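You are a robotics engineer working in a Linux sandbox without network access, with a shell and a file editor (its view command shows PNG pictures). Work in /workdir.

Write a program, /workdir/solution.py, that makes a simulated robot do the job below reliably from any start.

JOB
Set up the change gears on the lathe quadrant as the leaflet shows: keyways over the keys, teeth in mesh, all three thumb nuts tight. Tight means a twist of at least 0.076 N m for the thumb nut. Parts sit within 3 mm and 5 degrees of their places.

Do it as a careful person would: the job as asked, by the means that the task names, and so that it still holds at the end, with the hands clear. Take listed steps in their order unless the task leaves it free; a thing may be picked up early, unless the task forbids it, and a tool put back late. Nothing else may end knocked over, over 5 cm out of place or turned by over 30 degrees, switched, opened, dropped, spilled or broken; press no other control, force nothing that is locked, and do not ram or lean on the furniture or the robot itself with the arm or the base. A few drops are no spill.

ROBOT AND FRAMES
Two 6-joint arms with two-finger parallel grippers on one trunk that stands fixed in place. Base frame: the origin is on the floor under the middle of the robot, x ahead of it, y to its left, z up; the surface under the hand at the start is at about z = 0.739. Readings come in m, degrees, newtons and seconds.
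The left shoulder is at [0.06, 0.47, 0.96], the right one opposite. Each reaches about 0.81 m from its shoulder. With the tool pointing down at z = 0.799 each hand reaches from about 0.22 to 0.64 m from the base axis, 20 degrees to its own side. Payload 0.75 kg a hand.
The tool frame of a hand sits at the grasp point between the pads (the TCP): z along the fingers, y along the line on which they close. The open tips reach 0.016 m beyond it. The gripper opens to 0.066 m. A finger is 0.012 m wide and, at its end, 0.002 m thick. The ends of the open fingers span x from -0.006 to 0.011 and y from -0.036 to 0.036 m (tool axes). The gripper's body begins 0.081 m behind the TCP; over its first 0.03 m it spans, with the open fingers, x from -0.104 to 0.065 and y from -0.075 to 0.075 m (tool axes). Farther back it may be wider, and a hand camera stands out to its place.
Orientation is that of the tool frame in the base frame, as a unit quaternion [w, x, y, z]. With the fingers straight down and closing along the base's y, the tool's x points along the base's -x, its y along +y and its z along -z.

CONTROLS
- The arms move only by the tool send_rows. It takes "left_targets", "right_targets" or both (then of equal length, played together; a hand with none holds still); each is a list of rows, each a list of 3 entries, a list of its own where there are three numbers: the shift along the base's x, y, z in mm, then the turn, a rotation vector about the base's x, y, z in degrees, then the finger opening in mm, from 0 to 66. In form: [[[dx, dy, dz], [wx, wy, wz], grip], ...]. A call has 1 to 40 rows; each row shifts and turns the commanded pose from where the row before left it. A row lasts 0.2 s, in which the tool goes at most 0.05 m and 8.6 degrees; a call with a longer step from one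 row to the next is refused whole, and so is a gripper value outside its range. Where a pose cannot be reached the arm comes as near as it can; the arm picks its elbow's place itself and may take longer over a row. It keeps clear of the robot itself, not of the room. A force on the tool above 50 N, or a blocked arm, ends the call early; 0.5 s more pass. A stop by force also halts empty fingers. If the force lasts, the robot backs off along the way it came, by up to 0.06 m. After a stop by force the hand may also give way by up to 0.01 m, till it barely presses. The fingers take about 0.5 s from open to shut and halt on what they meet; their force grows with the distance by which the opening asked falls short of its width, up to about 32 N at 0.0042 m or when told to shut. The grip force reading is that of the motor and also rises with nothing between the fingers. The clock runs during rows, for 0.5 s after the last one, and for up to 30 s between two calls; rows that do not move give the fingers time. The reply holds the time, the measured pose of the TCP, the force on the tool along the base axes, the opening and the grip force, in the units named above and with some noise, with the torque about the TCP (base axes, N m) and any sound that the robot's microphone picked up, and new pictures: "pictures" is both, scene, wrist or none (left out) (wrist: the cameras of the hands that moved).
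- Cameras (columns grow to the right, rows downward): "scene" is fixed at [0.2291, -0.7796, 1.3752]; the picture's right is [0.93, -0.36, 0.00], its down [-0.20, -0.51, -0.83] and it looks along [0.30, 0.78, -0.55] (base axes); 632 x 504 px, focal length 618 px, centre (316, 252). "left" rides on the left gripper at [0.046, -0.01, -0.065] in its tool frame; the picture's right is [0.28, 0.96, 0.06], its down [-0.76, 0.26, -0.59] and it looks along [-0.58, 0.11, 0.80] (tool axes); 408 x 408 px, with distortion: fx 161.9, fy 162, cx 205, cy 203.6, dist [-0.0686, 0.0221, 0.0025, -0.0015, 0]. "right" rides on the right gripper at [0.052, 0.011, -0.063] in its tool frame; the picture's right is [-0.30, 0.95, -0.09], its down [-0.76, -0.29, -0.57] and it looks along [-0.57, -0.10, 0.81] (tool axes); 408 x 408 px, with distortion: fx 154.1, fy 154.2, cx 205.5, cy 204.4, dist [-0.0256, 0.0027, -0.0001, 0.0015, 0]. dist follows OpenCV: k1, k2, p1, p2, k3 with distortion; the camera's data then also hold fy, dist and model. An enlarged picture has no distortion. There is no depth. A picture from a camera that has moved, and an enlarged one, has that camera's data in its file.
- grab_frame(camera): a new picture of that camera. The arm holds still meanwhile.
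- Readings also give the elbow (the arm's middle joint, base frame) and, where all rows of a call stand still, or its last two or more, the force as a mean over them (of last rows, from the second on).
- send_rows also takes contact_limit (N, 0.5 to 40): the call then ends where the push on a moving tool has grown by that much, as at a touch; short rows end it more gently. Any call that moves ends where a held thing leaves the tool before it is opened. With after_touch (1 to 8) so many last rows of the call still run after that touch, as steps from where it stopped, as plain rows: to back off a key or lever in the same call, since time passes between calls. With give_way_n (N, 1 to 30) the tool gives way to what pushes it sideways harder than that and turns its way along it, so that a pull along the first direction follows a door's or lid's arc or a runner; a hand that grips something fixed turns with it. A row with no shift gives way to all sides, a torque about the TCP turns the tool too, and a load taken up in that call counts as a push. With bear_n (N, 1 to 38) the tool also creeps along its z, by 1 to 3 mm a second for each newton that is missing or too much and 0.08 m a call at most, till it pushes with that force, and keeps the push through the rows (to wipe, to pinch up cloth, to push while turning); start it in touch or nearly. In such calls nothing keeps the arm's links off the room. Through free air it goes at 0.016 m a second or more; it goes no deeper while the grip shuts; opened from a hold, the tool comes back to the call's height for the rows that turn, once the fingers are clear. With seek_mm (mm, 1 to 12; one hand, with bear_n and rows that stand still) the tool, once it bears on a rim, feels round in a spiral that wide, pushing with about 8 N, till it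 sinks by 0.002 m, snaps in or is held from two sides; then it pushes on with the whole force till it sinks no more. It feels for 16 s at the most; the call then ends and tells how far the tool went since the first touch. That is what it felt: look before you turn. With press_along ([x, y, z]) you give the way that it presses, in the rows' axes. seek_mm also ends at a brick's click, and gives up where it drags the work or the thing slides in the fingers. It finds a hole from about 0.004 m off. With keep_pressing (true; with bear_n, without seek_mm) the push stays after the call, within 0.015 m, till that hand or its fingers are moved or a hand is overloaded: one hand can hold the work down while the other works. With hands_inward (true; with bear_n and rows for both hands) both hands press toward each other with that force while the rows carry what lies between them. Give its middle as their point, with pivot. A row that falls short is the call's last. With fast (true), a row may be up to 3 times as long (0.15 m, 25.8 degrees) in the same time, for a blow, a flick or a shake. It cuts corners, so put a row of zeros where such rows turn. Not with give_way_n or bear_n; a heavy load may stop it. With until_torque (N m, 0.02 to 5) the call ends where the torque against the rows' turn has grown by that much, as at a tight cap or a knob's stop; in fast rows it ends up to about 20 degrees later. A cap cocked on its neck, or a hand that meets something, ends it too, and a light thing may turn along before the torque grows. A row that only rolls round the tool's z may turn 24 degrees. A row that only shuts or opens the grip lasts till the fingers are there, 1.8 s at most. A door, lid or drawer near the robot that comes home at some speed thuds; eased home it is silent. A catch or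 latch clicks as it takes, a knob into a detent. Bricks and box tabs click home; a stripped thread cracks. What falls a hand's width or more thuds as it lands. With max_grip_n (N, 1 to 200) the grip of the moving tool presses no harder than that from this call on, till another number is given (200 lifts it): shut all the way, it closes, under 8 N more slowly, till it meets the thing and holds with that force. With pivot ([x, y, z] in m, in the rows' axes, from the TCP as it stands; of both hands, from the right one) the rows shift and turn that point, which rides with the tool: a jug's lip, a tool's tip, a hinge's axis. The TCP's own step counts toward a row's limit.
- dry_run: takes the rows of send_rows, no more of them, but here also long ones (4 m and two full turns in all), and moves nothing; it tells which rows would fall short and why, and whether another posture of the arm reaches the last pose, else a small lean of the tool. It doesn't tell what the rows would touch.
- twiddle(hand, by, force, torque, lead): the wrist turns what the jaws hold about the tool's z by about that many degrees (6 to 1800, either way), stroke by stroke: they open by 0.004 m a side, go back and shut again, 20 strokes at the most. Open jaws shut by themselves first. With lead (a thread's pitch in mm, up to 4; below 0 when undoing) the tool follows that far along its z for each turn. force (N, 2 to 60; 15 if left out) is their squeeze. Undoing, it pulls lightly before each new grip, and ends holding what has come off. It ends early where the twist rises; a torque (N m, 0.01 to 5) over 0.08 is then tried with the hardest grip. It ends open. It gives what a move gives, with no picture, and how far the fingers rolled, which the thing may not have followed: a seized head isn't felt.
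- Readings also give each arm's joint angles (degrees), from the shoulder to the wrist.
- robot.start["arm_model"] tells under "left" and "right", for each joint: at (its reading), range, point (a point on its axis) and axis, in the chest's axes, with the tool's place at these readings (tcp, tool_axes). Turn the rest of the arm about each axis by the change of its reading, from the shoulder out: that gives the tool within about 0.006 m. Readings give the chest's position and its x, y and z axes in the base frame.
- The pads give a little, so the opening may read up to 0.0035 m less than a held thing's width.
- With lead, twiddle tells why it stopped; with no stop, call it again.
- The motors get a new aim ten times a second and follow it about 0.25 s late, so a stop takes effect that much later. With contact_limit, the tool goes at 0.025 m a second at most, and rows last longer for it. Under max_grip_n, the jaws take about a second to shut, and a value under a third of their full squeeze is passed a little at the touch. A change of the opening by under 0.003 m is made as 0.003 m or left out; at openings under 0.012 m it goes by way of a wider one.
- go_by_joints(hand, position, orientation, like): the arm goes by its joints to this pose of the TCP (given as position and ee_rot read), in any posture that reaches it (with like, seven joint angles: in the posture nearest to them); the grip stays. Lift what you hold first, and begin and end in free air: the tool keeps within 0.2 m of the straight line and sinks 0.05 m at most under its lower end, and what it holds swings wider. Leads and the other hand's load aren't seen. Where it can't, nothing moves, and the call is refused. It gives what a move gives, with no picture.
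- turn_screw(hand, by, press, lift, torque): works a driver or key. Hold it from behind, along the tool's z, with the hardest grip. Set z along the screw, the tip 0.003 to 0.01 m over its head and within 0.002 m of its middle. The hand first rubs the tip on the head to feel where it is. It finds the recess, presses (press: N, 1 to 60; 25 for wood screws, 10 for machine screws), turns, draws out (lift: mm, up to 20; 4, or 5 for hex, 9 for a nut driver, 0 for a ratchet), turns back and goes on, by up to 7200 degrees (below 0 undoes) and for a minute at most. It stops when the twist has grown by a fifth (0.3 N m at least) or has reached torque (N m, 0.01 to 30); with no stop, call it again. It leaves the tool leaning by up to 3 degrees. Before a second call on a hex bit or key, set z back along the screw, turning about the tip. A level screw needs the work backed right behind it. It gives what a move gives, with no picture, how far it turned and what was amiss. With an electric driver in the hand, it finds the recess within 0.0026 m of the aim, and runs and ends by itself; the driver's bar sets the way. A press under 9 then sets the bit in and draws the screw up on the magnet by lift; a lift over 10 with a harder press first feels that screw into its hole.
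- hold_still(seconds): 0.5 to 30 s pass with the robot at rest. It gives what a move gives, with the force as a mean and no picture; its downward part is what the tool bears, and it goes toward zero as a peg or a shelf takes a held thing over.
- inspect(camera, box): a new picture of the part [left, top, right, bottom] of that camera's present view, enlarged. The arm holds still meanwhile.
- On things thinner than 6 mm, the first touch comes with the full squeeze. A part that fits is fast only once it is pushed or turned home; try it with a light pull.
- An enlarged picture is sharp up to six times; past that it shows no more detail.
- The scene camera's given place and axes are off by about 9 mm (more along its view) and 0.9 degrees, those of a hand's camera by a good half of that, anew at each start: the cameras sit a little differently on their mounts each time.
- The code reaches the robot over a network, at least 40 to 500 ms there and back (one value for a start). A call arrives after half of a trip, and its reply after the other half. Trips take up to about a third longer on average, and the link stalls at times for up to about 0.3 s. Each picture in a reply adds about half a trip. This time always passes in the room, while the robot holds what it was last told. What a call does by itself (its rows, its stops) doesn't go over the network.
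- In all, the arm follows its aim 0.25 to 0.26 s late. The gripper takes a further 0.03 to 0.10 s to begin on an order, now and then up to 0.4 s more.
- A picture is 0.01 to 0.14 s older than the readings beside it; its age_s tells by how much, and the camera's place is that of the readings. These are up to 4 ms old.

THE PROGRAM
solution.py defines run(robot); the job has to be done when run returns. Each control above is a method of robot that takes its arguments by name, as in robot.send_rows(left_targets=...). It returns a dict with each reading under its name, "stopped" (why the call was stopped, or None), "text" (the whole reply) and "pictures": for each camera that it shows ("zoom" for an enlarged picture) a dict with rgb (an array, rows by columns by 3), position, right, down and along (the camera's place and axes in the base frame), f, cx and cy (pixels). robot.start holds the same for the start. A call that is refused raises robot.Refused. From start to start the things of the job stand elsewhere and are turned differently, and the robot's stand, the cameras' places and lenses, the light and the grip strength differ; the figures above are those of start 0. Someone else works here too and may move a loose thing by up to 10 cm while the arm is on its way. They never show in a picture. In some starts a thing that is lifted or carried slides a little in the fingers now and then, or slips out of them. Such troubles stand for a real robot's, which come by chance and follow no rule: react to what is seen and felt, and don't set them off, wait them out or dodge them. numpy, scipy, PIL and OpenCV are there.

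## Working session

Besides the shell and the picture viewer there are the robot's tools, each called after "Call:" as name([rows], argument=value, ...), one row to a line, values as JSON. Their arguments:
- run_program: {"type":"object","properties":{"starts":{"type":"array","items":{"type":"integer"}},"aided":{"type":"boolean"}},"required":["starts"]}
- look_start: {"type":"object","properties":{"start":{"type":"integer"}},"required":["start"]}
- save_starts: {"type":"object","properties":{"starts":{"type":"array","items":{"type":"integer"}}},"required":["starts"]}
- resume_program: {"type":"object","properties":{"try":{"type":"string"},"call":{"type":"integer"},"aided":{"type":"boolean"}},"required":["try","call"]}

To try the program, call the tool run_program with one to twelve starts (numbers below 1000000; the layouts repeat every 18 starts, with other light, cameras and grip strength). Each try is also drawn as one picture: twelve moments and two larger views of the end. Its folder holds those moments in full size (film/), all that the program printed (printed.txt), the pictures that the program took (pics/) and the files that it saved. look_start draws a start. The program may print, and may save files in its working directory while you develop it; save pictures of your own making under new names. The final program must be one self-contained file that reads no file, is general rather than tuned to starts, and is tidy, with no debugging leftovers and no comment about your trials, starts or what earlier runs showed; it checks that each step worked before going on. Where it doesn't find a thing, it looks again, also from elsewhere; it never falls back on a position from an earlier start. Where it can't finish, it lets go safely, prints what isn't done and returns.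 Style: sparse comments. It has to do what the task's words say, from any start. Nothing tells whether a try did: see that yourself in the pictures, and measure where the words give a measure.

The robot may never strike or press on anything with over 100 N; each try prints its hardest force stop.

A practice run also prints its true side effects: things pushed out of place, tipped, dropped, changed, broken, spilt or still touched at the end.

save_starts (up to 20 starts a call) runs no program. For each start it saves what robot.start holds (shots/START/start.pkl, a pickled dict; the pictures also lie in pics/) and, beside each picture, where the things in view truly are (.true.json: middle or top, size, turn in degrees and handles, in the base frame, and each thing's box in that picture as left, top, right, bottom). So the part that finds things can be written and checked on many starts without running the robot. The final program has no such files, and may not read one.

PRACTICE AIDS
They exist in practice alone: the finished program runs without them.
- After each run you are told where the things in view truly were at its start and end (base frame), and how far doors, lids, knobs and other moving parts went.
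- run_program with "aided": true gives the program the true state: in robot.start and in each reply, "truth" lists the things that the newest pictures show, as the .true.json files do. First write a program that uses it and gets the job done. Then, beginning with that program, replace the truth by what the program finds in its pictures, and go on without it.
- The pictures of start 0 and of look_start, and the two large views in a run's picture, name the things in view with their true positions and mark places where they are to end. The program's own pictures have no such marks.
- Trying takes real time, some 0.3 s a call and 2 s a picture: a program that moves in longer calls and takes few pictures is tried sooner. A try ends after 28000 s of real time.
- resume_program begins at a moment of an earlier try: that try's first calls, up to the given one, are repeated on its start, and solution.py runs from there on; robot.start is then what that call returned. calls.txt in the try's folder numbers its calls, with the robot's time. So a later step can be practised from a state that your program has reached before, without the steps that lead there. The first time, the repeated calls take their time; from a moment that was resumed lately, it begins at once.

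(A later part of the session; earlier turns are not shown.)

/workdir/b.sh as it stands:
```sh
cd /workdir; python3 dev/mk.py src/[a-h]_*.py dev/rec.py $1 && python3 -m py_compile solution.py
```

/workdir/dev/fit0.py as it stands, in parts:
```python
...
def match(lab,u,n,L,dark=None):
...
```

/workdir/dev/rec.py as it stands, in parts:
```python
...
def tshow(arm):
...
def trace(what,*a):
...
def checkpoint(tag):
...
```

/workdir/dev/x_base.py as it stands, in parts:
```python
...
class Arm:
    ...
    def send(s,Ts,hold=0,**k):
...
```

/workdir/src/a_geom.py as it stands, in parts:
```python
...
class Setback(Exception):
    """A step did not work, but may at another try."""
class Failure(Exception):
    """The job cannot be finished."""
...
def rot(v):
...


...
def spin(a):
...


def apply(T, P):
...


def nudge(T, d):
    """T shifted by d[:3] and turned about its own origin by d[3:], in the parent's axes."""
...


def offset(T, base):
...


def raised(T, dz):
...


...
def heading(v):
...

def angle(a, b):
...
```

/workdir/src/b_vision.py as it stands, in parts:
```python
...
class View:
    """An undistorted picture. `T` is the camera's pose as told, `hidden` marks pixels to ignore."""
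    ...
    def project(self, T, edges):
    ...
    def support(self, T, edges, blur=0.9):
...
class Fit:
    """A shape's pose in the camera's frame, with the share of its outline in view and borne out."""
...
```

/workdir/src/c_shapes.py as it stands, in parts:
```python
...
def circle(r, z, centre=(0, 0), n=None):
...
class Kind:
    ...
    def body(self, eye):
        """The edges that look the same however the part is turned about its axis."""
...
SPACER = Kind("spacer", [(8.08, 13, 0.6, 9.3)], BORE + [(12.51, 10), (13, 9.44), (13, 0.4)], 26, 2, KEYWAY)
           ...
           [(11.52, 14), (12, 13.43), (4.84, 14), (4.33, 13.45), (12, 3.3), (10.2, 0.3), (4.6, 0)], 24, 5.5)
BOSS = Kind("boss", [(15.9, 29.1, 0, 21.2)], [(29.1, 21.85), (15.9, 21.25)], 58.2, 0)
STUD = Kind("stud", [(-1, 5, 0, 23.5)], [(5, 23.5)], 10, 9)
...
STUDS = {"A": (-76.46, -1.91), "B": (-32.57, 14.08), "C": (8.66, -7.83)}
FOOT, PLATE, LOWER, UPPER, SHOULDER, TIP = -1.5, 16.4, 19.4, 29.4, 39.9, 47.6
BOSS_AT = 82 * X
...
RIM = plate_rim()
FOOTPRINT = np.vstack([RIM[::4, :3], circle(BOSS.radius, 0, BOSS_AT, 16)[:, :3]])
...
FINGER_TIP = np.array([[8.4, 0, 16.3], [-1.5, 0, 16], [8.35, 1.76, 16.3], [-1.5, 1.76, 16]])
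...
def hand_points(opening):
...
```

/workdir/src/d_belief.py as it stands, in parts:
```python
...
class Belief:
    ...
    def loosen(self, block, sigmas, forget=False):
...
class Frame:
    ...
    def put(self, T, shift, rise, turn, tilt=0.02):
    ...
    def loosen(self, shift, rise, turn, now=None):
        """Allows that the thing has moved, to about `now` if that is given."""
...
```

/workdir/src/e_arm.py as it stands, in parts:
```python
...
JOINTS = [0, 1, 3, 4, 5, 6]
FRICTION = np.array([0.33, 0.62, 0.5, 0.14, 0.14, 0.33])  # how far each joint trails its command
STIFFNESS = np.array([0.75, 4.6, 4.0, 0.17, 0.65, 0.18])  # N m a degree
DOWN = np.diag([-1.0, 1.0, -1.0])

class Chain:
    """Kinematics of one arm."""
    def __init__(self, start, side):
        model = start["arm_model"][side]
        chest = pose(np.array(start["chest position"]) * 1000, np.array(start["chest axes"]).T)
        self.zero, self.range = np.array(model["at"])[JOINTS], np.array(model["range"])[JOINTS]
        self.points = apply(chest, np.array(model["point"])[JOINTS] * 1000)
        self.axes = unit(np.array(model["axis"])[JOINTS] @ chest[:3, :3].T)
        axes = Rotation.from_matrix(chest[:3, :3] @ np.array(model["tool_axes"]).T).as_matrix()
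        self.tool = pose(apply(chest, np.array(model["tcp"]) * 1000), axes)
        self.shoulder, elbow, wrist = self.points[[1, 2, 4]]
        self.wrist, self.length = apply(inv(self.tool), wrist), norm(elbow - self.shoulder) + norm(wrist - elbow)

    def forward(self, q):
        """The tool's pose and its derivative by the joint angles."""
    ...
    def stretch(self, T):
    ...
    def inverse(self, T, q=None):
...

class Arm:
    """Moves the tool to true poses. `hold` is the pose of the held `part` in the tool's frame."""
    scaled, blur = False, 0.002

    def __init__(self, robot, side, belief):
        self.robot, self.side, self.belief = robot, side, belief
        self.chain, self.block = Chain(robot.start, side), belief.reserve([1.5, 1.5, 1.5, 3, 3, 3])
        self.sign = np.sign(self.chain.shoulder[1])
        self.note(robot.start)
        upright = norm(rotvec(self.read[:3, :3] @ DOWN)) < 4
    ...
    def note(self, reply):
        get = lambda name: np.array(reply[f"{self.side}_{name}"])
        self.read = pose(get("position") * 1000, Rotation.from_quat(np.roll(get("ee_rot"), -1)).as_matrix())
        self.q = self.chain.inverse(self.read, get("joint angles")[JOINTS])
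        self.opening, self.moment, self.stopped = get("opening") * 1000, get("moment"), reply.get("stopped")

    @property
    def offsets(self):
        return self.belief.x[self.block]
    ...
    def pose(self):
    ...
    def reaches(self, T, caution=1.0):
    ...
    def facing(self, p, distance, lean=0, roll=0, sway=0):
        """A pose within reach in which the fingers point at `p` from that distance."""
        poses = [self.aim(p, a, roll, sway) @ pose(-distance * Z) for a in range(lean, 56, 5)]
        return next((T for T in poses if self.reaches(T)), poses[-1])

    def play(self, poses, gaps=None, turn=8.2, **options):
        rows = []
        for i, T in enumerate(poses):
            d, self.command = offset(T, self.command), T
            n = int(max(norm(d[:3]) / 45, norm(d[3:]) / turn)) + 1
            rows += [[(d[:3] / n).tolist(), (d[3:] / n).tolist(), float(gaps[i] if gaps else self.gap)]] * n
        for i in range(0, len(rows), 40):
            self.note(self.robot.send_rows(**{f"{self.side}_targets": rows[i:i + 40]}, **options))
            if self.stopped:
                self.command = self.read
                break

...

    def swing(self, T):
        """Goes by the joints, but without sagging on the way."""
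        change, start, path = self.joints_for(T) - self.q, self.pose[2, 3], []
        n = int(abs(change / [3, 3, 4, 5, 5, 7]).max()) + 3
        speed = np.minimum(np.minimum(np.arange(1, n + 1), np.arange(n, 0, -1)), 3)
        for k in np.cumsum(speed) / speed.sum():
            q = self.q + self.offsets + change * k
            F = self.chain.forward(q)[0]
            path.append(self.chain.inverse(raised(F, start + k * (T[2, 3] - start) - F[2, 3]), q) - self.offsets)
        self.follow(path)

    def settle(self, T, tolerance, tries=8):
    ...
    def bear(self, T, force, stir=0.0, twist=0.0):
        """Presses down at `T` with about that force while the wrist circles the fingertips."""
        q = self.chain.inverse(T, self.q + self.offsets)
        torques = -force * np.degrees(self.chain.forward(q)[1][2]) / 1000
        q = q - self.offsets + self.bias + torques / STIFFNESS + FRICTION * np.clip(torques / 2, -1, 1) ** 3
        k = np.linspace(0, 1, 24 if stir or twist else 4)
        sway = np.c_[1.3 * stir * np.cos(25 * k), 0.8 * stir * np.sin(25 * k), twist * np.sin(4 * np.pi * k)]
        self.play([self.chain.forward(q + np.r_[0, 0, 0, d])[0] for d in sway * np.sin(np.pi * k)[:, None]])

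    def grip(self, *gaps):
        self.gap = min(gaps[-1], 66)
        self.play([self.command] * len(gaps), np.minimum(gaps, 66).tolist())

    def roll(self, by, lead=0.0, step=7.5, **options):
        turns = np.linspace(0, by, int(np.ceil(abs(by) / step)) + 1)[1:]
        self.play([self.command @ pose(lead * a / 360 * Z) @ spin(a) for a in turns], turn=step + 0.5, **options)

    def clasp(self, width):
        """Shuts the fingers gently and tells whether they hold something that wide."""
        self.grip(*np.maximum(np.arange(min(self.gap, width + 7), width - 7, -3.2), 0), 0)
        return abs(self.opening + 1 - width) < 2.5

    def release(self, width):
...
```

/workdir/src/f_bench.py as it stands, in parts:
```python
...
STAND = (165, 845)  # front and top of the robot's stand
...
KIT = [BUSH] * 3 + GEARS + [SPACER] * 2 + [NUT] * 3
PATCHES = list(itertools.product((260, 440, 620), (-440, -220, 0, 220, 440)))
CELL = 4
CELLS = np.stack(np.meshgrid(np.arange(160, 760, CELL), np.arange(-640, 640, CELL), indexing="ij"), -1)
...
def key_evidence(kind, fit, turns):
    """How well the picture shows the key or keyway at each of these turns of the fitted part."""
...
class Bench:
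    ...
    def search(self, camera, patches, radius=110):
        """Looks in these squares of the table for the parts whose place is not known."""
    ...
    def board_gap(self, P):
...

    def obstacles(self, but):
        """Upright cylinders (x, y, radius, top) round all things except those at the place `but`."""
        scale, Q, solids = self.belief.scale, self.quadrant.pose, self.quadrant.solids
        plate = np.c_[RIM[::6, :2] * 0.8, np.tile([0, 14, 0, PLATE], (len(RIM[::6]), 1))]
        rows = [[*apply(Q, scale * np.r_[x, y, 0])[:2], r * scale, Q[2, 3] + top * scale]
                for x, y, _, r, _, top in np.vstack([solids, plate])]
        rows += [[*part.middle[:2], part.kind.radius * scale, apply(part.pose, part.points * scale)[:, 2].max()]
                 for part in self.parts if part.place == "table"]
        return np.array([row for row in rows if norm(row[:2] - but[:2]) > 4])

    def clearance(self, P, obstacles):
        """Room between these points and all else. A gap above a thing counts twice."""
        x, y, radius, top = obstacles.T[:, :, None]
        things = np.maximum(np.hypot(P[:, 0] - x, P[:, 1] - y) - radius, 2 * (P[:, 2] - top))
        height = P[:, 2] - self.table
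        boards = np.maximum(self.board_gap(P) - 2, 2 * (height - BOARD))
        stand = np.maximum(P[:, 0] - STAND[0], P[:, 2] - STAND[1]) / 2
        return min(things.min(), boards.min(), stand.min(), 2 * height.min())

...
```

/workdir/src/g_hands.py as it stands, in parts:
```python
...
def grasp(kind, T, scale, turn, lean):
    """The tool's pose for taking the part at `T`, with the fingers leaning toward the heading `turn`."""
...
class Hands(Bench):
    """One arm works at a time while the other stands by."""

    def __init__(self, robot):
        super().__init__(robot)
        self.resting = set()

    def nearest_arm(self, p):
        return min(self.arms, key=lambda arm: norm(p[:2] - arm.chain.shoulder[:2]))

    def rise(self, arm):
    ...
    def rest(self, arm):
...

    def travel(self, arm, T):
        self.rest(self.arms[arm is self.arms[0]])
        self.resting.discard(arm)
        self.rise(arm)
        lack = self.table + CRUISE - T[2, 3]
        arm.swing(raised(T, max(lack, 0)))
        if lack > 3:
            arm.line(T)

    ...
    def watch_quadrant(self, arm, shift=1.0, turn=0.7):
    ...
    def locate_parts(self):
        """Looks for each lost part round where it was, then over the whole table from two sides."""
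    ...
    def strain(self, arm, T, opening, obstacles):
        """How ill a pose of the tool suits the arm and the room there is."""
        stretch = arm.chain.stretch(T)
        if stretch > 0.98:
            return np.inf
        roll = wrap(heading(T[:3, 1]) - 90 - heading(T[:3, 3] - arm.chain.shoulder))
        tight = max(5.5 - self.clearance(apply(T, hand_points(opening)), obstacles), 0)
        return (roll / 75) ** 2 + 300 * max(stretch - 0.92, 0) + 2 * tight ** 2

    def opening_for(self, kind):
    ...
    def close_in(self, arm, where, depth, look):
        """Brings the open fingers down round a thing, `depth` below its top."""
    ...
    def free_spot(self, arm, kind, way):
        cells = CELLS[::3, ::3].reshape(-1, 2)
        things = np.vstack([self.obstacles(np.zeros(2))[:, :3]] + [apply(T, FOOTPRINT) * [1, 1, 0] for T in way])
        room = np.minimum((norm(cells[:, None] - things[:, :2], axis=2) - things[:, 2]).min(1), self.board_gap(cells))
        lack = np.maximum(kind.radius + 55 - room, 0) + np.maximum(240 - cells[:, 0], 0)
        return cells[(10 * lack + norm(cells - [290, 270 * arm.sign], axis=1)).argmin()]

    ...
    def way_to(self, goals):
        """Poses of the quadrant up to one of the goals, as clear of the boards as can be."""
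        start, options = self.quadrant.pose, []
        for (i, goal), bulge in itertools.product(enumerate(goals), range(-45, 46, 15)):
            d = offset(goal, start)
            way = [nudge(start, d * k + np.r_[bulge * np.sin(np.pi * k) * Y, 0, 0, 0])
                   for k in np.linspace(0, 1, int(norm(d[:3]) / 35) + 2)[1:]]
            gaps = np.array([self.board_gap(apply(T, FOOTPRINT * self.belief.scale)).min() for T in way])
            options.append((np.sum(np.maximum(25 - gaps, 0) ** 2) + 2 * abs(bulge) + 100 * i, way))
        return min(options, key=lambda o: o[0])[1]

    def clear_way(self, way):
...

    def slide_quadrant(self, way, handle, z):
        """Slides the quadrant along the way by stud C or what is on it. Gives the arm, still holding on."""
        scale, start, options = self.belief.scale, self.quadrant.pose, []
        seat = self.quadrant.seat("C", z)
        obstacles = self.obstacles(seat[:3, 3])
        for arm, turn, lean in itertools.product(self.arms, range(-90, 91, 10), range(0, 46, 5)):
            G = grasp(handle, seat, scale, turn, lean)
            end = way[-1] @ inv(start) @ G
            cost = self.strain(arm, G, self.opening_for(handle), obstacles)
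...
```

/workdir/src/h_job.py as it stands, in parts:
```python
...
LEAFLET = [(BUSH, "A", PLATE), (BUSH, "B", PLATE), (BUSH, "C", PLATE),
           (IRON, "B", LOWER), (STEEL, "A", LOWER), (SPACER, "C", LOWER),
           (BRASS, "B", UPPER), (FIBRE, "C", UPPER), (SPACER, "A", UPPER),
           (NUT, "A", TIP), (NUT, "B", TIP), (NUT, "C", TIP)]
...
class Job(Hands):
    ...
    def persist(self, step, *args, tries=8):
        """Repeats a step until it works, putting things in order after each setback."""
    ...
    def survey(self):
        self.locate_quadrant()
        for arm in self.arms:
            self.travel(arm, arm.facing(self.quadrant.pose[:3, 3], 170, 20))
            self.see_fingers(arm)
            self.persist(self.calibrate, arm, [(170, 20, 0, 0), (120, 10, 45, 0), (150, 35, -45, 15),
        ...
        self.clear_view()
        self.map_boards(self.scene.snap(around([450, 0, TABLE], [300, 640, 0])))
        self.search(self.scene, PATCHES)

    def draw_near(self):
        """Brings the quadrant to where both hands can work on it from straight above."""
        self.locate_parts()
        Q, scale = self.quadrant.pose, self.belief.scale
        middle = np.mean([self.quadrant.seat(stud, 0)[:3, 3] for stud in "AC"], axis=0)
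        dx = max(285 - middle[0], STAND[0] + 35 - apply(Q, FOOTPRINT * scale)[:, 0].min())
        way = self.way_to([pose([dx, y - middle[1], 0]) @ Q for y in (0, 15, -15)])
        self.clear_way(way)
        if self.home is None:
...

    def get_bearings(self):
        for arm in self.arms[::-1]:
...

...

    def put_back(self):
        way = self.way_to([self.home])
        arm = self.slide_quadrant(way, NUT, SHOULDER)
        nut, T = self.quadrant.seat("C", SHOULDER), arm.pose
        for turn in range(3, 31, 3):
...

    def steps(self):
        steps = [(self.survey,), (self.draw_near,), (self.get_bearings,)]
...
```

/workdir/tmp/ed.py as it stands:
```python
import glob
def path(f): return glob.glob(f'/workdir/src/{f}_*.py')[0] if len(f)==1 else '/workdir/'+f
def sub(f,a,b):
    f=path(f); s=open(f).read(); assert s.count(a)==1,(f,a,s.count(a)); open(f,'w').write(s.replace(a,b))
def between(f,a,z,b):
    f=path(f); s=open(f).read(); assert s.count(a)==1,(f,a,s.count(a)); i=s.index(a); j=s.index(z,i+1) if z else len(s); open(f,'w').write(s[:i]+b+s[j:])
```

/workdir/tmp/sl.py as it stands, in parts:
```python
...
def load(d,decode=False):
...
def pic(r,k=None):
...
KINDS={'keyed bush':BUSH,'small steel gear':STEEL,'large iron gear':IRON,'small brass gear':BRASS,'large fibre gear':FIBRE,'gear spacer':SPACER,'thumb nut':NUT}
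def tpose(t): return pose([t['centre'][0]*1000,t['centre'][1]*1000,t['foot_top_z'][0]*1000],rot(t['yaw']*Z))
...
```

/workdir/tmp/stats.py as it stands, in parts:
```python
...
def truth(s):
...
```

```bash
cd /workdir/tmp; cat stats.py | head -20; cat > t.py <<'E'
from sl import *
import json,pickle
from e_arm import *
for s in range(18):
    T=json.load(open(glob.glob(f'/workdir/shots/{s}/pics/*scene*.true.json')[0]))
    T=T if isinstance(T,list) else T.get('things',T)
    d=[(min(norm(np.array(t['centre'][:2])*1000-[60,y]) for y in(470,-470)),t['name']) for t in T if 'centre' in t and any(k in t['name'] for k in('bush','gear','nut')) and 'board' not in t['name']]
    q=[t for t in T if 'quad' in t['name']][0]
    print(s,round(min(d)[0]),min(d)[1],round(max(d)[0]),max(d)[1],np.round(np.array(q['centre'])*1000),q['yaw'],q.get('size'))
st=pickle.load(open('/workdir/shots/0/start.pkl','rb')); c=Chain(st,'right'); print(c.length,c.wrist,c.shoulder)
for e in (130,135,140,145,150): q=c.zero.copy(); q[2]=e; print(e,c.stretch(c.forward(q)[0]))
E
python3 t.py
```

```text
import json,pickle,numpy as np,glob
def truth(s):
    T=[]
    for c in ['scene','left','right']:
        for t in json.load(open(f'shots/{s}/pics/000_{c}.true.json'))['things']:
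            if not any(u['name']==t['name'] and u['centre']==t['centre'] for u in T): T.append(t)
    return T
if __name__=='__main__':
  ab={'lathe quadrant':'Q','keyed bush':'b','small steel gear':'st','large iron gear':'ir','small brass gear':'br','large fibre gear':'fi','gear spacer':'sp','thumb nut':'n','gear parts board':'B'}
  sizes={}
  for s in range(18):
    T=truth(s); st=pickle.load(open(f'shots/{s}/start.pkl','rb'))
    print(s,' '.join(f"{ab.get(t['name'],t['name'])}({t['centre'][0]*1000:.0f},{t['centre'][1]*1000:.0f}"+(f",{t['foot_top_z'][0]*1000:.0f},y{t['yaw']:.0f}" if t['name'] in('lathe quadrant','gear parts board') else '')+(f",T{t['tilt']}" if t['tilt'] else '')+")" for t in T if ab.get(t['name']) in 'Q b n B'.split()+[None]))
    for t in T: sizes.setdefault(t['name'],[]).append(tuple(t['size']))
    p=st['pictures']
    print('     ',np.round(p['scene']['position'],2),p['scene']['f'],p['left']['f'],p['left'].get('model'),p['left']['rgb'].shape,p['right']['f'],p['right'].get('model'))
  for k,v in sizes.items(): print(k,sorted(set(v)))
0 411 keyed bush 620 thumb nut [550.  23. 765.] -81.0 [0.234, 0.12, 0.052]
1 333 thumb nut 622 large iron gear [535. -33. 759.] -76.0 [0.224, 0.115, 0.05]
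2 420 keyed bush 656 small brass gear [555.  40. 764.] -82.0 [0.232, 0.12, 0.052]
3 338 thumb nut 590 small steel gear [511. -31. 774.] -91.0 [0.23, 0.118, 0.051]
4 335 keyed bush 626 small brass gear [544.  21. 770.] -95.0 [0.205, 0.106, 0.045]
5 348 thumb nut 650 large iron gear [548. -43. 771.] -96.0 [0.224, 0.115, 0.05]
6 414 thumb nut 609 small brass gear [596. -23. 772.] -73.0 [0.206, 0.106, 0.046]
7 404 thumb nut 631 large iron gear [529.  -7. 768.] -59.0 [0.21, 0.108, 0.047]
8 324 keyed bush 638 thumb nut [483. -41. 776.] -78.0 [0.231, 0.119, 0.051]
9 415 keyed bush 607 small brass gear [544. -40. 771.] -125.0 [0.209, 0.107, 0.046]
10 434 keyed bush 634 large fibre gear [541.  28. 759.] -73.0 [0.229, 0.118, 0.051]
11 401 thumb nut 627 small steel gear [511. -21. 771.] -60.0 [0.23, 0.118, 0.051]
12 399 thumb nut 626 small steel gear [560. -66. 757.] -82.0 [0.234, 0.121, 0.052]
13 336 thumb nut 670 large fibre gear [460. -97. 770.] -80.0 [0.235, 0.121, 0.052]
14 395 keyed bush 653 small brass gear [532.  23. 757.] -82.0 [0.239, 0.123, 0.053]
15 412 thumb nut 662 large iron gear [570.  -2. 760.] -109.0 [0.237, 0.122, 0.053]
16 353 keyed bush 831 gear leaflet [491.  23. 773.] -103.0 [0.227, 0.117, 0.05]
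17 299 keyed bush 644 thumb nut [514.  29. 769.] -54.0 [0.239, 0.123, 0.053]
605.8743556703503 [  -0.     -0.01 -199.75] [  59.66 -470.02  960.  ]
130 0.5091857044419557
135 0.4711673678381738
140 0.4322538773349293
145 0.3925198241330563
150 0.3520416080450149
```

```bash
cd /workdir/tmp
cat > e.py <<'E'
from ed import *
sub('e','''        self.zero, self.range = np.array(model["at"])[JOINTS], np.array(model["range"])[JOINTS]
''','''        self.zero, self.range = np.array(model["at"])[JOINTS], np.array(model["range"])[JOINTS]
        self.range[2, 1] = min(self.range[2, 1], FOLDED)
''')
sub('e','''DOWN = np.diag''','''FOLDED = 147  # the elbow's angle at which the arm nears itself
DOWN = np.diag''')
sub('e','''class Arm:
''','''def send(moves, **options):
    """Plays rows for one arm, or for both at once."""
    arms, n = list(moves), max(map(len, moves.values()))
    for rows in moves.values():
        rows += [[[0, 0, 0], [0, 0, 0], rows[-1][2]]] * (n - len(rows))
    for i in range(0, n, 40):
        reply = arms[0].robot.send_rows(**{f"{arm.side}_targets": moves[arm][i:i + 40] for arm in arms}, **options)
        for arm in arms:
            arm.note(reply)
        if reply["stopped"]:
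            break


def follow(paths, learn=0.25):
    """Leads the arms through these joint angles and learns how far they sag."""
    send({arm: arm.rows(arm.commands(path)) for arm, path in paths.items()})
    for arm, path in paths.items():
        if arm.stopped:
            raise Setback(arm.stopped)
        arm.bias = np.clip(arm.bias + learn * np.clip(path[-1] - arm.q, -1.5, 1.5), -5, 5)


class Arm:
''')
sub('e','''get("moment"), reply.get("stopped")
''','''get("moment"), reply.get("stopped")
        if self.stopped:
            self.command = self.read
''')
sub('e','for a in range(lean, 56, 5)]','for a in (*range(lean, 56, 5), -15, -30, 55)]')
between('e','    def play(self, poses','    def swing','''    def rows(self, poses, gaps=None, turn=8.2):
        rows = []
        for i, T in enumerate(poses):
            d, self.command = offset(T, self.command), T
            n = int(max(norm(d[:3]) / 45, norm(d[3:]) / turn)) + 1
            rows += [[(d[:3] / n).tolist(), (d[3:] / n).tolist(), float(gaps[i] if gaps else self.gap)]] * n
        return rows

    def commands(self, path):
        """Poses that lead the joints by as much as friction holds them back."""
        last, poses = self.q, []
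        for q in path:
            lead = self.bias + FRICTION * np.clip((q - last) * len(path) / 0.15, -1, 1)
            if not poses and len(path) > 1:
                poses.append(self.chain.forward(last + lead)[0])
            poses.append(self.chain.forward(q + lead)[0])
            last = q
        return poses

    def path(self, T, n):
        start, q, path = self.pose, self.q + self.offsets, []
        for i in range(n):
            q = self.chain.inverse(nudge(start, offset(T, start) * (i + 1) / n), q)
            path.append(q - self.offsets)
        return path

    def line(self, T, step=6.0, learn=0.25):
        d = offset(T, self.pose)
        follow({self: self.path(T, int(max(norm(d[:3]) / step, norm(d[3:]) / 6)) + 1)}, learn)

''')
sub('e','        self.follow(path)\n','        follow({self: path})\n')
sub('e','''        self.play([self.chain.forward(q + np.r_[0, 0, 0, d])[0] for d in sway * np.sin(np.pi * k)[:, None]])
''','''        sway *= np.sin(np.pi * k)[:, None]
        send({self: self.rows([self.chain.forward(q + np.r_[0, 0, 0, d])[0] for d in sway])})
''')
between('e','    def grip(self','    def clasp','''    def grip(self, *gaps):
        gaps = np.clip(gaps, 0, 66).tolist()
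        self.gap = gaps[-1]
        send({self: self.rows([self.command] * len(gaps), gaps)})

    def roll(self, by, lead=0.0, step=7.5, **options):
        turns = np.linspace(0, by, int(np.ceil(abs(by) / step)) + 1)[1:]
        poses = [self.command @ pose(lead * a / 360 * Z) @ spin(a) for a in turns]
        send({self: self.rows(poses, turn=step + 0.5)}, **options)

''')
sub('e','*np.maximum(np.arange(min(self.gap, width + 7), width - 7, -3.2), 0), 0)','*np.arange(min(self.gap, width + 7), width - 7, -3.2), 0)')
sub('c','(15.9, 21.25)], 58.2, 0)','(15.9, 21.25)], 58.2, 12)')
between('f','    def obstacles(self','    def clearance','''    def obstacles(self, but=np.zeros(2), Q=None):
        """Upright cylinders (x, y, radius, top) round all things except those at `but`, with the quadrant at `Q`."""
        scale, Q = self.belief.scale, self.quadrant.pose if Q is None else Q
        plate = np.c_[RIM[::6, :2] * 0.8, np.tile([0, 14, 0, PLATE], (len(RIM[::6]), 1))]
        rows = [[*apply(Q, scale * np.r_[x, y, 0])[:2], r * scale, Q[2, 3] + top * scale]
                for x, y, _, r, _, top in np.vstack([self.quadrant.solids, plate])]
        rows += [[*part.middle[:2], part.kind.radius * scale, apply(part.pose, part.points * scale)[:, 2].max()]
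                 for part in self.parts if part.place == "table"]
        return np.array([row for row in rows if norm(row[:2] - but[:2]) > 4])

''')
sub('g','self.obstacles(np.zeros(2))[:, :3]','self.obstacles()[:, :3]')
sub('g','self.obstacles(np.zeros(2))\n','self.obstacles()\n')
sub('g','''    """One arm works at a time while the other stands by."""
''','''    """Both arms. As a rule one works while the other rests."""
''')
sub('g','''    def travel(self, arm, T):
        self.rest(self.arms[arm is self.arms[0]])
''','''    def travel(self, arm, T, alone=True):
        if alone:
            self.rest(self.arms[arm is self.arms[0]])
''')
sub('g','300 * max(stretch - 0.92, 0) + 2','300 * max(stretch - 0.92, 0.48 - stretch, 0) + 2')
sub('g','''        lack = np.maximum(kind.radius + 55 - room, 0) + np.maximum(240 - cells[:, 0], 0)
''','''        reach = norm(cells - arm.chain.shoulder[:2], axis=1)
        lack = np.maximum([kind.radius + 55 - room, 240 - cells[:, 0], 300 - reach, reach - 540], 0).sum(0)
''')
between('g','    def slide_quadrant',None,'''    def plan_hold(self, arm, way, kind, place):
        """The grip on the quadrant that serves for most of the way, and for how many of its poses."""
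        scale, start, options = self.belief.scale, self.quadrant.pose, []
        stages = [(Q, self.obstacles(apply(Q, place * scale), Q)) for Q in [start] + way]
        opening = 0 if kind is BOSS else self.opening_for(kind)
        for turn, lean in itertools.product(-arm.sign * np.arange(20, 121, 10), range(20, 51, 5)):
            G = grasp(kind, start @ pose(place * scale), scale, turn, lean)
            grip = inv(start) @ pose(rot(turn * Z) @ X * (3 + lean / 7.5) * (kind is BOSS)) @ G
            over = (-np.sign(place[0]) * apply(grip, hand_points(opening))[:, 0]).max() + 5
            costs = [self.strain(arm, Q @ grip, opening, obstacles) for Q, obstacles in stages]
            lasts = next((i for i, cost in enumerate(costs[1:]) if cost > max(costs[0], 25)), len(way))
            cost = costs[0] + 12 * (len(way) - lasts) + 0.2 * lean + 0.2 * abs(abs(turn) - 90) + max(over, 0) ** 2 / 20
            options.append((cost, lasts, grip))
        for cost, lasts, grip in sorted(options, key=lambda o: o[0]):
            if cost < 500 and lasts and arm.reaches(start @ grip):
                trace("hold on", arm.side, cost, lasts, len(way), angle(grip[:3, 2], -Z), heading((start @ grip)[:3, 2]), arm.chain.stretch(start @ grip))
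                return grip, lasts
        raise Failure("the quadrant is out of reach")

    def span(self):
        a, b = (apply(arm.pose, FINGER_TIP.mean(0)) for arm in self.arms)
        return pose(a * [1, 1, 0], spin(heading(b - a)))

    def slide_quadrant(self, way, handle, z):
        """Slides the quadrant with one hand round stud A or what is on it, the other's fingertips in the boss."""
        scale, grips = self.belief.scale, {}
        holder, helper = sorted(self.arms, key=lambda arm: arm.sign * self.quadrant.pose[1, 0])
        holds = {holder: (handle, np.r_[STUDS["A"], z]), helper: (BOSS, BOSS_AT)}
        for arm, (kind, place) in holds.items():
            grips[arm], lasts = self.plan_hold(arm, way, kind, place)
            way = way[:lasts]
        for arm, grip in grips.items():
            self.travel(arm, raised(self.quadrant.pose @ grip, 50), alone=arm is holder)
            arm.grip(*[self.opening_for(handle) if arm is holder else 0] * 3)
            self.close_in(arm, lambda: self.quadrant.pose @ grip, 22, lambda: self.watch_quadrant(arm, 1.5, 1.5))
            if arm is holder and not arm.clasp(handle.width * scale):
                raise Setback("the fingers missed the quadrant")
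        grips[holder], leads = inv(self.quadrant.pose) @ holder.pose, {arm: np.zeros(3) for arm in grips}
        for goal in way + way[-1:]:
            carried = inv(self.span()) @ self.quadrant.pose
            follow({arm: arm.path(pose(leads[arm]) @ goal @ grips[arm], 8) for arm in grips}, learn=0)
            self.quadrant.loosen(0, 0, 0, self.span() @ carried)
            self.watch_quadrant(holder, 3, 3)
            for arm, (_, place) in holds.items():
                slip = offset(arm.pose, self.quadrant.pose @ grips[arm])
                if norm(slip[:2]) > 16:
                    raise Setback(f"the {arm.side} hand has slipped off the quadrant")
                lag = apply(goal, place * scale) - apply(self.quadrant.pose, place * scale)
                leads[arm] = np.clip(leads[arm] + 0.6 * np.r_[lag[:2], -slip[2]], -30, 30)
            trace("sliding", offset(self.quadrant.pose, goal)[[0, 1, 5]].round(), [(offset(arm.pose, self.quadrant.pose @ grips[arm])[:3].round(), leads[arm].round()) for arm in grips], holder.opening, tshow(holder))
        follow({arm: arm.path(self.quadrant.pose @ grips[arm], 3) for arm in grips}, learn=0)
        holder.release(handle.width + 4)
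        for arm in grips:
            self.rise(arm)
        self.watch_quadrant(holder, 3, 2)

    def move_quadrant(self, goals, handle, z):
        for _ in range(4):
            way = self.way_to(goals)
            miss = offset(self.quadrant.pose, way[-1])
            if norm(miss[:2]) < 10 and abs(miss[5]) < 6:
                return
            self.clear_way(way)
            self.slide_quadrant(way, handle, z)
        raise Setback("the quadrant did not come along")
''')
between('h','    def draw_near','    def get_bearings','''    def draw_near(self):
        """Brings the quadrant to where both hands can work on it from straight above."""
        self.locate_parts()
        middle = apply(self.home, np.r_[np.add(STUDS["A"], STUDS["C"]) / 2, 0])
        dx = max(285 - middle[0], STAND[0] + 35 - apply(self.home, FOOTPRINT * self.belief.scale)[:, 0].min())
        self.move_quadrant([pose([dx, y - middle[1], 0]) @ self.home for y in (0, 15, -15)], STUD, PLATE)

''')
sub('h','''        self.search(self.scene, PATCHES)
''','''        self.search(self.scene, PATCHES)
        self.home = self.quadrant.pose
''')
between('h','    def put_back','    def steps','''    def put_back(self):
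        self.move_quadrant([self.home], SPACER, UPPER)

''')
sub('g','''            d = offset(goal, start)
''','''            d = offset(goal, start) * [1, 1, 0, 0, 0, 1]
''')
E
python3 e.py; cd ..; sed -n 1,20p dev/mk.py; cat > dev/s3.py <<'E'
#---
def SCRIPT(j):
    for s in (j.survey,j.draw_near): checkpoint('0 '+s.__name__); j.persist(s)
    checkpoint('1 back'); j.persist(j.move_quadrant,[j.home],STUD,PLATE)
E
sh b.sh dev/s3.py
```

```text
import sys
out=[]
for f in sys.argv[1:]:
    s=open(f).read(); out.append(s.split('#---\n',1)[-1])
open('/workdir/solution.py','w').write(''.join(out))
```

```bash
cd /workdir/tmp; cat > e.py <<'E'
from ed import *
between('g','    def move_quadrant',None,'''    def move_quadrant(self, goals, handle, z):
        for _ in range(5):
            if any(abs(offset(self.quadrant.pose, goal) / [10, 10, 99, 99, 99, 6]).max() < 1 for goal in goals):
                return
            way = self.way_to(goals)
            self.clear_way(way)
            self.slide_quadrant(way, handle, z)
        raise Setback("the quadrant does not come along")
''')
E
python3 e.py; cat > fake.py <<'E'
from sl import *
import os,builtins,time; os.chdir('/workdir')
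from stats import truth
builtins.trace=lambda *a: print(*[f'{x:.2f}' if isinstance(x,float) else x for x in a],end=' | ')
from h_job import *
class FR:
    Refused=KeyError
    def __init__(s,n): s.start=pickle.load(open(f'shots/{n}/start.pkl','rb'))
def fake(n):
    j=Job(FR(n)); T=truth(n); q=[t for t in T if 'quad' in t['name']][0]
    j.belief.x[0]=q['size'][0]/.2218-1
    j.quadrant.put(raised(tpose(q),1.5),1,1,1); j.home=j.quadrant.pose
    for t in T:
        if t['name'] in KINDS:
            p=next(p for p in j.missing if p.kind is KINDS[t['name']]); p.put(tpose(t),1,1,1); p.place='table'
    free=np.ones(CELLS.shape[:2],np.uint8)
    for t in T:
        if 'board' in t['name']:
            P=apply(inv(tpose(t)),np.dstack([CELLS,0*CELLS[...,0]]))[...,:2]; free[(abs(P)<np.array(t['size'][:2])*500).all(-1)]=0
    o,i=(cv2.distanceTransform(m,cv2.DIST_L2,5) for m in (free,1-free)); j.board_map=CELL*(o-i)
    return j
E
cat > t.py <<'E'
from fake import *
for n in range(18):
    j=fake(n); print('\n',n,end=' '); t=time.time()
    def sl(way,handle,z):
        j.parts=[p for p in j.parts if p.place=='table' and (j.board_gap(p.middle)<-10 or min(norm(apply(T,FOOTPRINT)[:,:2]-p.middle[:2],axis=1).min() for T in way)>37)]
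        for arm,k,p in((j.arms[0],handle,np.r_[STUDS['A'],z]),(j.arms[1],BOSS,BOSS_AT)): way=way[:j.plan_hold(arm,way,k,p)[1]]
        j.quadrant.put(way[-1],1,1,1)
    builtins.trace=lambda w,s,c,l,m,lean,h,st: print(f'{s[0]} c{c:.0f} {l}/{m} l{lean:.0f} h{h:.0f} s{st:.2f}',end='|')
    j.slide_quadrant=sl; j.clear_way=j.locate_parts=lambda *a:0
    try:
        j.draw_near(); print(' BACK ',end='')
        for k,s,z in LEAFLET: j.quadrant.fitted.append((k,np.r_[STUDS[s],min(z,SHOULDER)]))
        j.put_back()
    except Exception as e: print(repr(e))
print(time.time()-t)
E
python3 t.py
```

```text
 0 l c5 8/8 l25 h-90 s0.91|r c11 8/8 l40 h80 s0.92| BACK l c4 8/8 l20 h-90 s0.69|r c6 8/8 l30 h90 s0.59|
 1 l c6 7/7 l30 h-90 s0.92|r c7 7/7 l30 h90 s0.92| BACK l c5 7/7 l25 h-90 s0.66|r c5 7/7 l25 h90 s0.62|
 2 l c5 8/8 l20 h-90 s0.92|r c12 8/8 l40 h70 s0.92| BACK l c4 8/8 l20 h-90 s0.69|r c8 8/8 l30 h80 s0.57|
 3 l c6 7/7 l30 h-90 s0.91|r c4 7/7 l20 h90 s0.88| BACK l c4 7/7 l20 h-90 s0.70|r c4 7/7 l20 h90 s0.60|
 4 l c7 8/8 l35 h-90 s0.91|r c9 8/8 l40 h90 s0.92| BACK l c5 8/8 l25 h-90 s0.69|r c5 8/8 l25 h90 s0.58|
 5 l c11 8/8 l40 h-80 s0.92|r c5 8/8 l20 h90 s0.92| BACK l c7 8/8 l35 h-90 s0.63|r c4 8/8 l20 h90 s0.60|
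 6 l c12 9/9 l50 h-80 s0.91|r c15 9/9 l45 h60 s0.91| BACK l c8 9/9 l30 h-80 s0.64|r c10 9/9 l40 h80 s0.56|
 7 l c7 7/7 l35 h-90 s0.86|r c10 7/7 l40 h80 s0.92| BACK l c7 7/7 l35 h-90 s0.62|r c7 7/7 l35 h90 s0.64|
 8 l c5 6/6 l25 h-90 s0.88|r c5 6/6 l25 h90 s0.85| BACK l c5 6/6 l25 h-90 s0.66|r c5 6/6 l25 h90 s0.61|
 9 l c14 8/8 l50 h-70 s0.92|r c14 8/8 l45 h110 s0.90| BACK l c10 8/8 l40 h-80 s0.63|r c16 8/8 l45 h120 s0.58|
 10 l c6 8/8 l25 h-90 s0.88|r c12 8/8 l45 h80 s0.92| BACK l c5 8/8 l25 h-90 s0.66|r c7 8/8 l35 h90 s0.60|
 11 l c6 6/6 l30 h-90 s0.86|r c8 6/6 l35 h90 s0.92| BACK l c6 6/6 l30 h-90 s0.63|r c6 6/6 l30 h90 s0.65|
 12 l c11 8/8 l45 h-80 s0.92|r c7 8/8 l30 h90 s0.92| BACK l c7 8/8 l35 h-90 s0.62|r c4 8/8 l20 h90 s0.62|
 13 l c5 6/6 l25 h-90 s0.91|r c5 6/6 l20 h90 s0.78| BACK l c5 6/6 l20 h-90 s0.69|r c5 6/6 l20 h90 s0.63|
 14 l c4 7/7 l20 h-90 s0.90|r c9 7/7 l35 h80 s0.91| BACK l c4 7/7 l20 h-90 s0.68|r c4 7/7 l20 h90 s0.62|
 15 l c12 9/9 l40 h-70 s0.92|r c7 9/9 l35 h90 s0.91| BACK l c8 9/9 l30 h-80 s0.65|r c6 9/9 l25 h90 s0.55|
 16 l c5 7/7 l25 h-90 s0.87|r c5 7/7 l25 h90 s0.87| BACK l c5 7/7 l25 h-90 s0.68|r c5 7/7 l25 h90 s0.56|
 17 l c7 7/7 l30 h-90 s0.80|r c12 7/7 l40 h70 s0.92| BACK l c6 7/7 l30 h-90 s0.63|r c8 7/7 l40 h90 s0.64|0.8579325675964355/workdir/tmp/fake.py:20: RuntimeWarning: overflow encountered in multiply
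  o,i=(cv2.distanceTransform(m,cv2.DIST_L2,5) for m in (free,1-free)); j.board_map=CELL*(o-i)
```

```bash
cd /workdir/tmp; cat > t.py <<'E'
import re,glob,collections,numpy as np
D=collections.defaultdict(list)
for f in glob.glob('/workdir/runs/03[5-8]_*/out.txt'):
    for l in open(f):
        m=re.match(r'(\d+) (look|measure) (\w+) (.*?) (\d\.\d\d) seen',l)
        if m: D[m[2],m[4]].append((float(m[5]),f.split('/')[3][1:].replace('_start','s'),m[1]))
for k,v in sorted(D.items()):
    v.sort(); print(k,len(v),'med',v[len(v)//2][0],v[:4])
E
python3 t.py; ../tmp/o 038_start3 'EXAMINE' | cut -c1-150;  ../tmp/o 038_start7 'EXAMINE' | cut -c1-150 | tail -5
```

```text
('look', 'brass gear') 13 med 0.73 [(0.17, '36s6', '494'), (0.68, '36s6', '509'), (0.69, '36s6', '584'), (0.71, '36s6', '531')]
('look', 'bush') 43 med 0.66 [(0.02, '38s0', '137'), (0.03, '38s0', '143'), (0.12, '38s1', '73'), (0.54, '38s7', '206')]
('look', 'fibre gear') 11 med 0.64 [(0.18, '36s6', '646'), (0.18, '37s6', '646'), (0.51, '37s6', '712'), (0.59, '37s6', '681')]
('look', 'iron gear') 33 med 0.76 [(0.61, '38s7', '295'), (0.61, '38s7', '298'), (0.63, '38s12', '386'), (0.65, '38s7', '291')]
('look', 'left') 10 med 0.82 [(0.49, '38s1', '10'), (0.56, '38s1', '12'), (0.79, '38s12', '12'), (0.81, '38s12', '10')]
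('look', 'quadrant') 301 med 0.68 [(0.14, '37s6', '730'), (0.14, '38s1', '102'), (0.14, '38s12', '189'), (0.14, '38s12', '195')]
('look', 'right') 10 med 0.84 [(0.75, '38s1', '28'), (0.8, '38s7', '26'), (0.81, '38s1', '26'), (0.82, '38s0', '28')]
('look', 'spacer') 19 med 0.57 [(0.07, '37s6', '1092'), (0.35, '38s7', '534'), (0.36, '38s7', '514'), (0.36, '38s7', '524')]
('look', 'steel gear') 12 med 0.92 [(0.85, '38s7', '393'), (0.87, '38s3', '336'), (0.9, '38s3', '333'), (0.91, '38s3', '365')]
('look', 'thumb nut') 11 med 0.51 [(0.35, '38s3', '807'), (0.36, '38s3', '845'), (0.36, '38s3', '924'), (0.38, '38s3', '885')]
('measure', 'brass gear') 13 med 0.73 [(0.2, '36s6', '568'), (0.31, '36s6', '569'), (0.56, '36s6', '549'), (0.67, '36s6', '601')]
('measure', 'bush') 37 med 0.71 [(0.56, '38s3', '170'), (0.59, '38s3', '208'), (0.59, '38s7', '203'), (0.59, '38s7', '242')]
('measure', 'fibre gear') 27 med 0.57 [(0.44, '37s6', '957'), (0.45, '37s6', '1088'), (0.45, '37s6', '973'), (0.45, '37s6', '989')]
('measure', 'iron gear') 18 med 0.72 [(0.58, '36s6', '296'), (0.63, '38s3', '278'), (0.63, '38s7', '339'), (0.66, '35s6', '293')]
('measure', 'spacer') 16 med 0.63 [(0.35, '38s7', '506'), (0.35, '38s7', '507'), (0.51, '38s3', '487'), (0.55, '36s6', '489')]
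('measure', 'steel gear') 13 med 0.85 [(0.77, '38s3', '374'), (0.81, '38s7', '413'), (0.82, '36s6', '369'), (0.83, '38s3', '344')]
('measure', 'thumb nut') 12 med 0.65 [(0.5, '38s3', '717'), (0.57, '38s12', '122'), (0.57, '38s3', '804'), (0.63, '38s3', '764')]
170 EXAMINE bush A [-0.07 -0.21 17.15 -0.08 -0.02 -1.49] F0 q-101 bus 294,44 767 y-1 t0
208 EXAMINE bush B [-0.09 0.04 17.01 -0.04 0.05 -0.06] F0 q-100 bus 302,-4 767 y-1 t0
255 EXAMINE bush C [-0.09 -0.19 17.08 -0.03 -0.05 -4.52] F0 q-101 bus 272,-41 767 y-6 t0
299 EXAMINE iron gear B [0.12 -0.02 35.68 0.3 -0.67 -0.32] F0 q-100 bus 301,-2 767 y0 t0|iro 302,-3 786 y-1 t1
325 EXAMINE iron gear B [-0.82 -0.19 20.18 -0.06 0.14 0.85] F0 q-100 bus 298,4 767 y3 t0|iro 298,5 770 y1 t0
395 EXAMINE steel gear A [-0.48 0.15 34.97 0.22 0.4 -1.34] F0 q-100 bus 289,52 767 y-2 t0|ste 290,52 786 y-1 t1
421 EXAMINE steel gear A [0.59 -0.06 19.49 0.02 -0.23 -1.69] F0 q-100 bus 289,52 767 y-2 t0|ste 289,52 770 y-1 t0
460 EXAMINE spacer C [-0.09 -0.2 35.64 -0.31 -0.79 -3.4 ] F0 q-100 bus 269,-34 767 y-5 t0|spa 269,-33 786 y-3 t1
487 EXAMINE spacer C [-0.53 -0.18 19.96 -0.03 0.31 -3.39] F0 q-100 bus 267,-29 767 y7 t0|spa 267,-29 770 y9 t0
523 EXAMINE brass gear B [0.04 0.16 30.01 -0.05 0.42 1.07] F0 q-100 bus 297,9 767 y2 t0|bra 297,8 781 y1 t0
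547 EXAMINE brass gear B [-0.83 -0.4 30.45 -0.12 0.28 1.22] F0 q-100 bus 297,9 767 y2 t0|bra 297,9 781 y1 t0
592 EXAMINE fibre gear C [0.51 -0.39 30.24 0.08 0.04 -4.27] F0 q-100 bus 266,-30 767 y-3 t0|fib 266,-31 781 y-4 t0
619 EXAMINE fibre gear C [0.67 -0.44 30.21 0.08 0.1 -4.63] F0 q-100 bus 266,-31 767 y-4 t0|fib 266,-31 781 y-5 t0
652 EXAMINE spacer A [0.38 -0.14 29.85 0.12 0.02 -1.57] F0 q-100 bus 288,56 767 y-2 t0|spa 288,56 781 y-2 t0
678 EXAMINE spacer A [0.56 -0.09 29.93 0.04 0.05 -1.69] F0 q-100 bus 288,56 767 y-2 t0|spa 288,55 781 y-2 t0
717 EXAMINE thumb nut A [-0.19 -0.23 46.2 -0.36 -0.09 56.48] F0 q-100 nut 288,57 797 y-92 t0
288 EXAMINE bush C [0.17 0.03 16.92 -0.07 -0.05 -3.18] F0 q-92 bus 295,-39 762 y-3 t0
363 EXAMINE iron gear B [-0.28 -0.17 20.47 -0.03 0.02 0.31] F0 q-93 bus 318,-2 762 y0 t0|iro 318,-2 765 y1 t0
390 EXAMINE iron gear B [-0.53 -0.38 20.19 -0.04 -0.04 1.93] F0 q-93 bus 318,-1 762 y2 t0|iro 318,-1 765 y2 t0
437 EXAMINE steel gear A [-0.46 -0.5 20.11 -0.15 -0.09 -2.91] F0 q-93 bus 304,41 762 y-2 t0|ste 304,41 765 y-2 t0
463 EXAMINE steel gear A [-0.81 -0.23 20.59 0.17 0.18 -2.53] F0 q-93 bus 304,41 762 y-2 t0|ste 304,41 765 y-2 t0
```

```bash
cd /workdir/tmp; cat > t.py <<'E'
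from sl import *
from f_bench import *
import collections,copy
K={k.name:k for k in KIT}
def lk(kind,view,T,mm):
    edges=kind.body(inv(T)[:3,3]); (hits,shown),normals=view.support(T,edges,max(.9,mm*view.f/T[2,3])),view.project(T,edges)[2]
    share=(normals@circle(1,0)[:8,:2].T)**2
    return (hits@share/np.maximum(shown@share,.2*len(edges))).min()
for run,ns in (('038_start3',(807,845,924,885,717,487,170)),('038_start7',(506,507,514,534,206)),('038_start0',(137,143)),('038_start1',(73,))):
    L=load(run); P={e[1]:e[3] for e in L if e[0]=='inspect' and e[1] in ns}; F={e[1]:e[3] for e in L if e[0]=='fit' and e[1] in ns}; del L
    for n in ns:
        v=View(pic(P[n])); f=F[n]; v.hidden=cv2.imdecode(f['hidden'],0); k=K[f['name']]
        print(run,n,f['name'],round(v.f/f['T'][2,3],1),np.array([lk(k,v,f['T'],mm) for mm in(0,.15,.25,.35)]))
        if k is SPACER and n in(487,506,507):
            m=copy.copy(k); m.solids=np.vstack([k.solids,[0,0,-1,8,0,20.5 if n==487 else 4]])
            if n==487: m.key=np.vstack([k.key]+[line([x,y,10],[x,y,17.5],8) for x in(9.6,) for y in(-1.96,1.96)])
            fit=Fit([v],m.rings,f['T'],None); t=np.arange(-24,25,2)
            print('  ',np.array([lk(m,v,f['T'],mm) for mm in(0,.15,.25,.35)]),key_evidence(m,fit,t).round().astype(int))
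E
python3 t.py; python3 sf.py 038_start3 460 487 807 038_start7 506 size=340 cols=4
```

```text
038_start3 807 thumb nut 6.0 [0.35 0.35 0.46 0.54]
038_start3 845 thumb nut 5.9 [0.37 0.37 0.48 0.54]
038_start3 924 thumb nut 6.0 [0.37 0.37 0.47 0.54]
038_start3 885 thumb nut 6.0 [0.38 0.38 0.5  0.56]
038_start3 717 thumb nut 8.5 [0.5  0.57 0.66 0.71]
038_start3 487 spacer 7.9 [0.49 0.53 0.57 0.6 ]
   [0.6  0.64 0.68 0.71] [ 0 -1 -1 -1  0 -1 -1 -1 -1  0 -1 -1  0  0  0  0 -1 -1  0 -1  0  0 -1 -1  0]
038_start3 170 bush 7.6 [0.57 0.61 0.7  0.74]
038_start7 506 spacer 8.1 [0.36 0.38 0.44 0.48]
   [0.38 0.41 0.47 0.51] [-4 -4 -4 -4 -3 -3 -3 -2 -1  0  2  3 10  5  2  0 -1 -2 -2 -3 -3 -3 -2 -3 -3]
038_start7 507 spacer 7.1 [0.35 0.37 0.42 0.47]
   [0.37 0.39 0.45 0.5 ] [-4 -4 -3 -3 -3 -3 -2 -1  0  0  2  4 10  5  1  0 -2 -2 -2 -3 -3 -2 -3 -3 -3]
038_start7 514 spacer 8.6 [0.36 0.38 0.43 0.45]
038_start7 534 spacer 8.6 [0.35 0.38 0.43 0.45]
038_start7 206 bush 5.7 [0.55 0.55 0.61 0.66]
038_start0 137 bush 7.5 [0.03 0.04 0.05 0.06]
038_start0 143 bush 6.1 [0.04 0.04 0.05 0.06]
038_start1 73 bush 6.9 [0.13 0.14 0.17 0.19]
```

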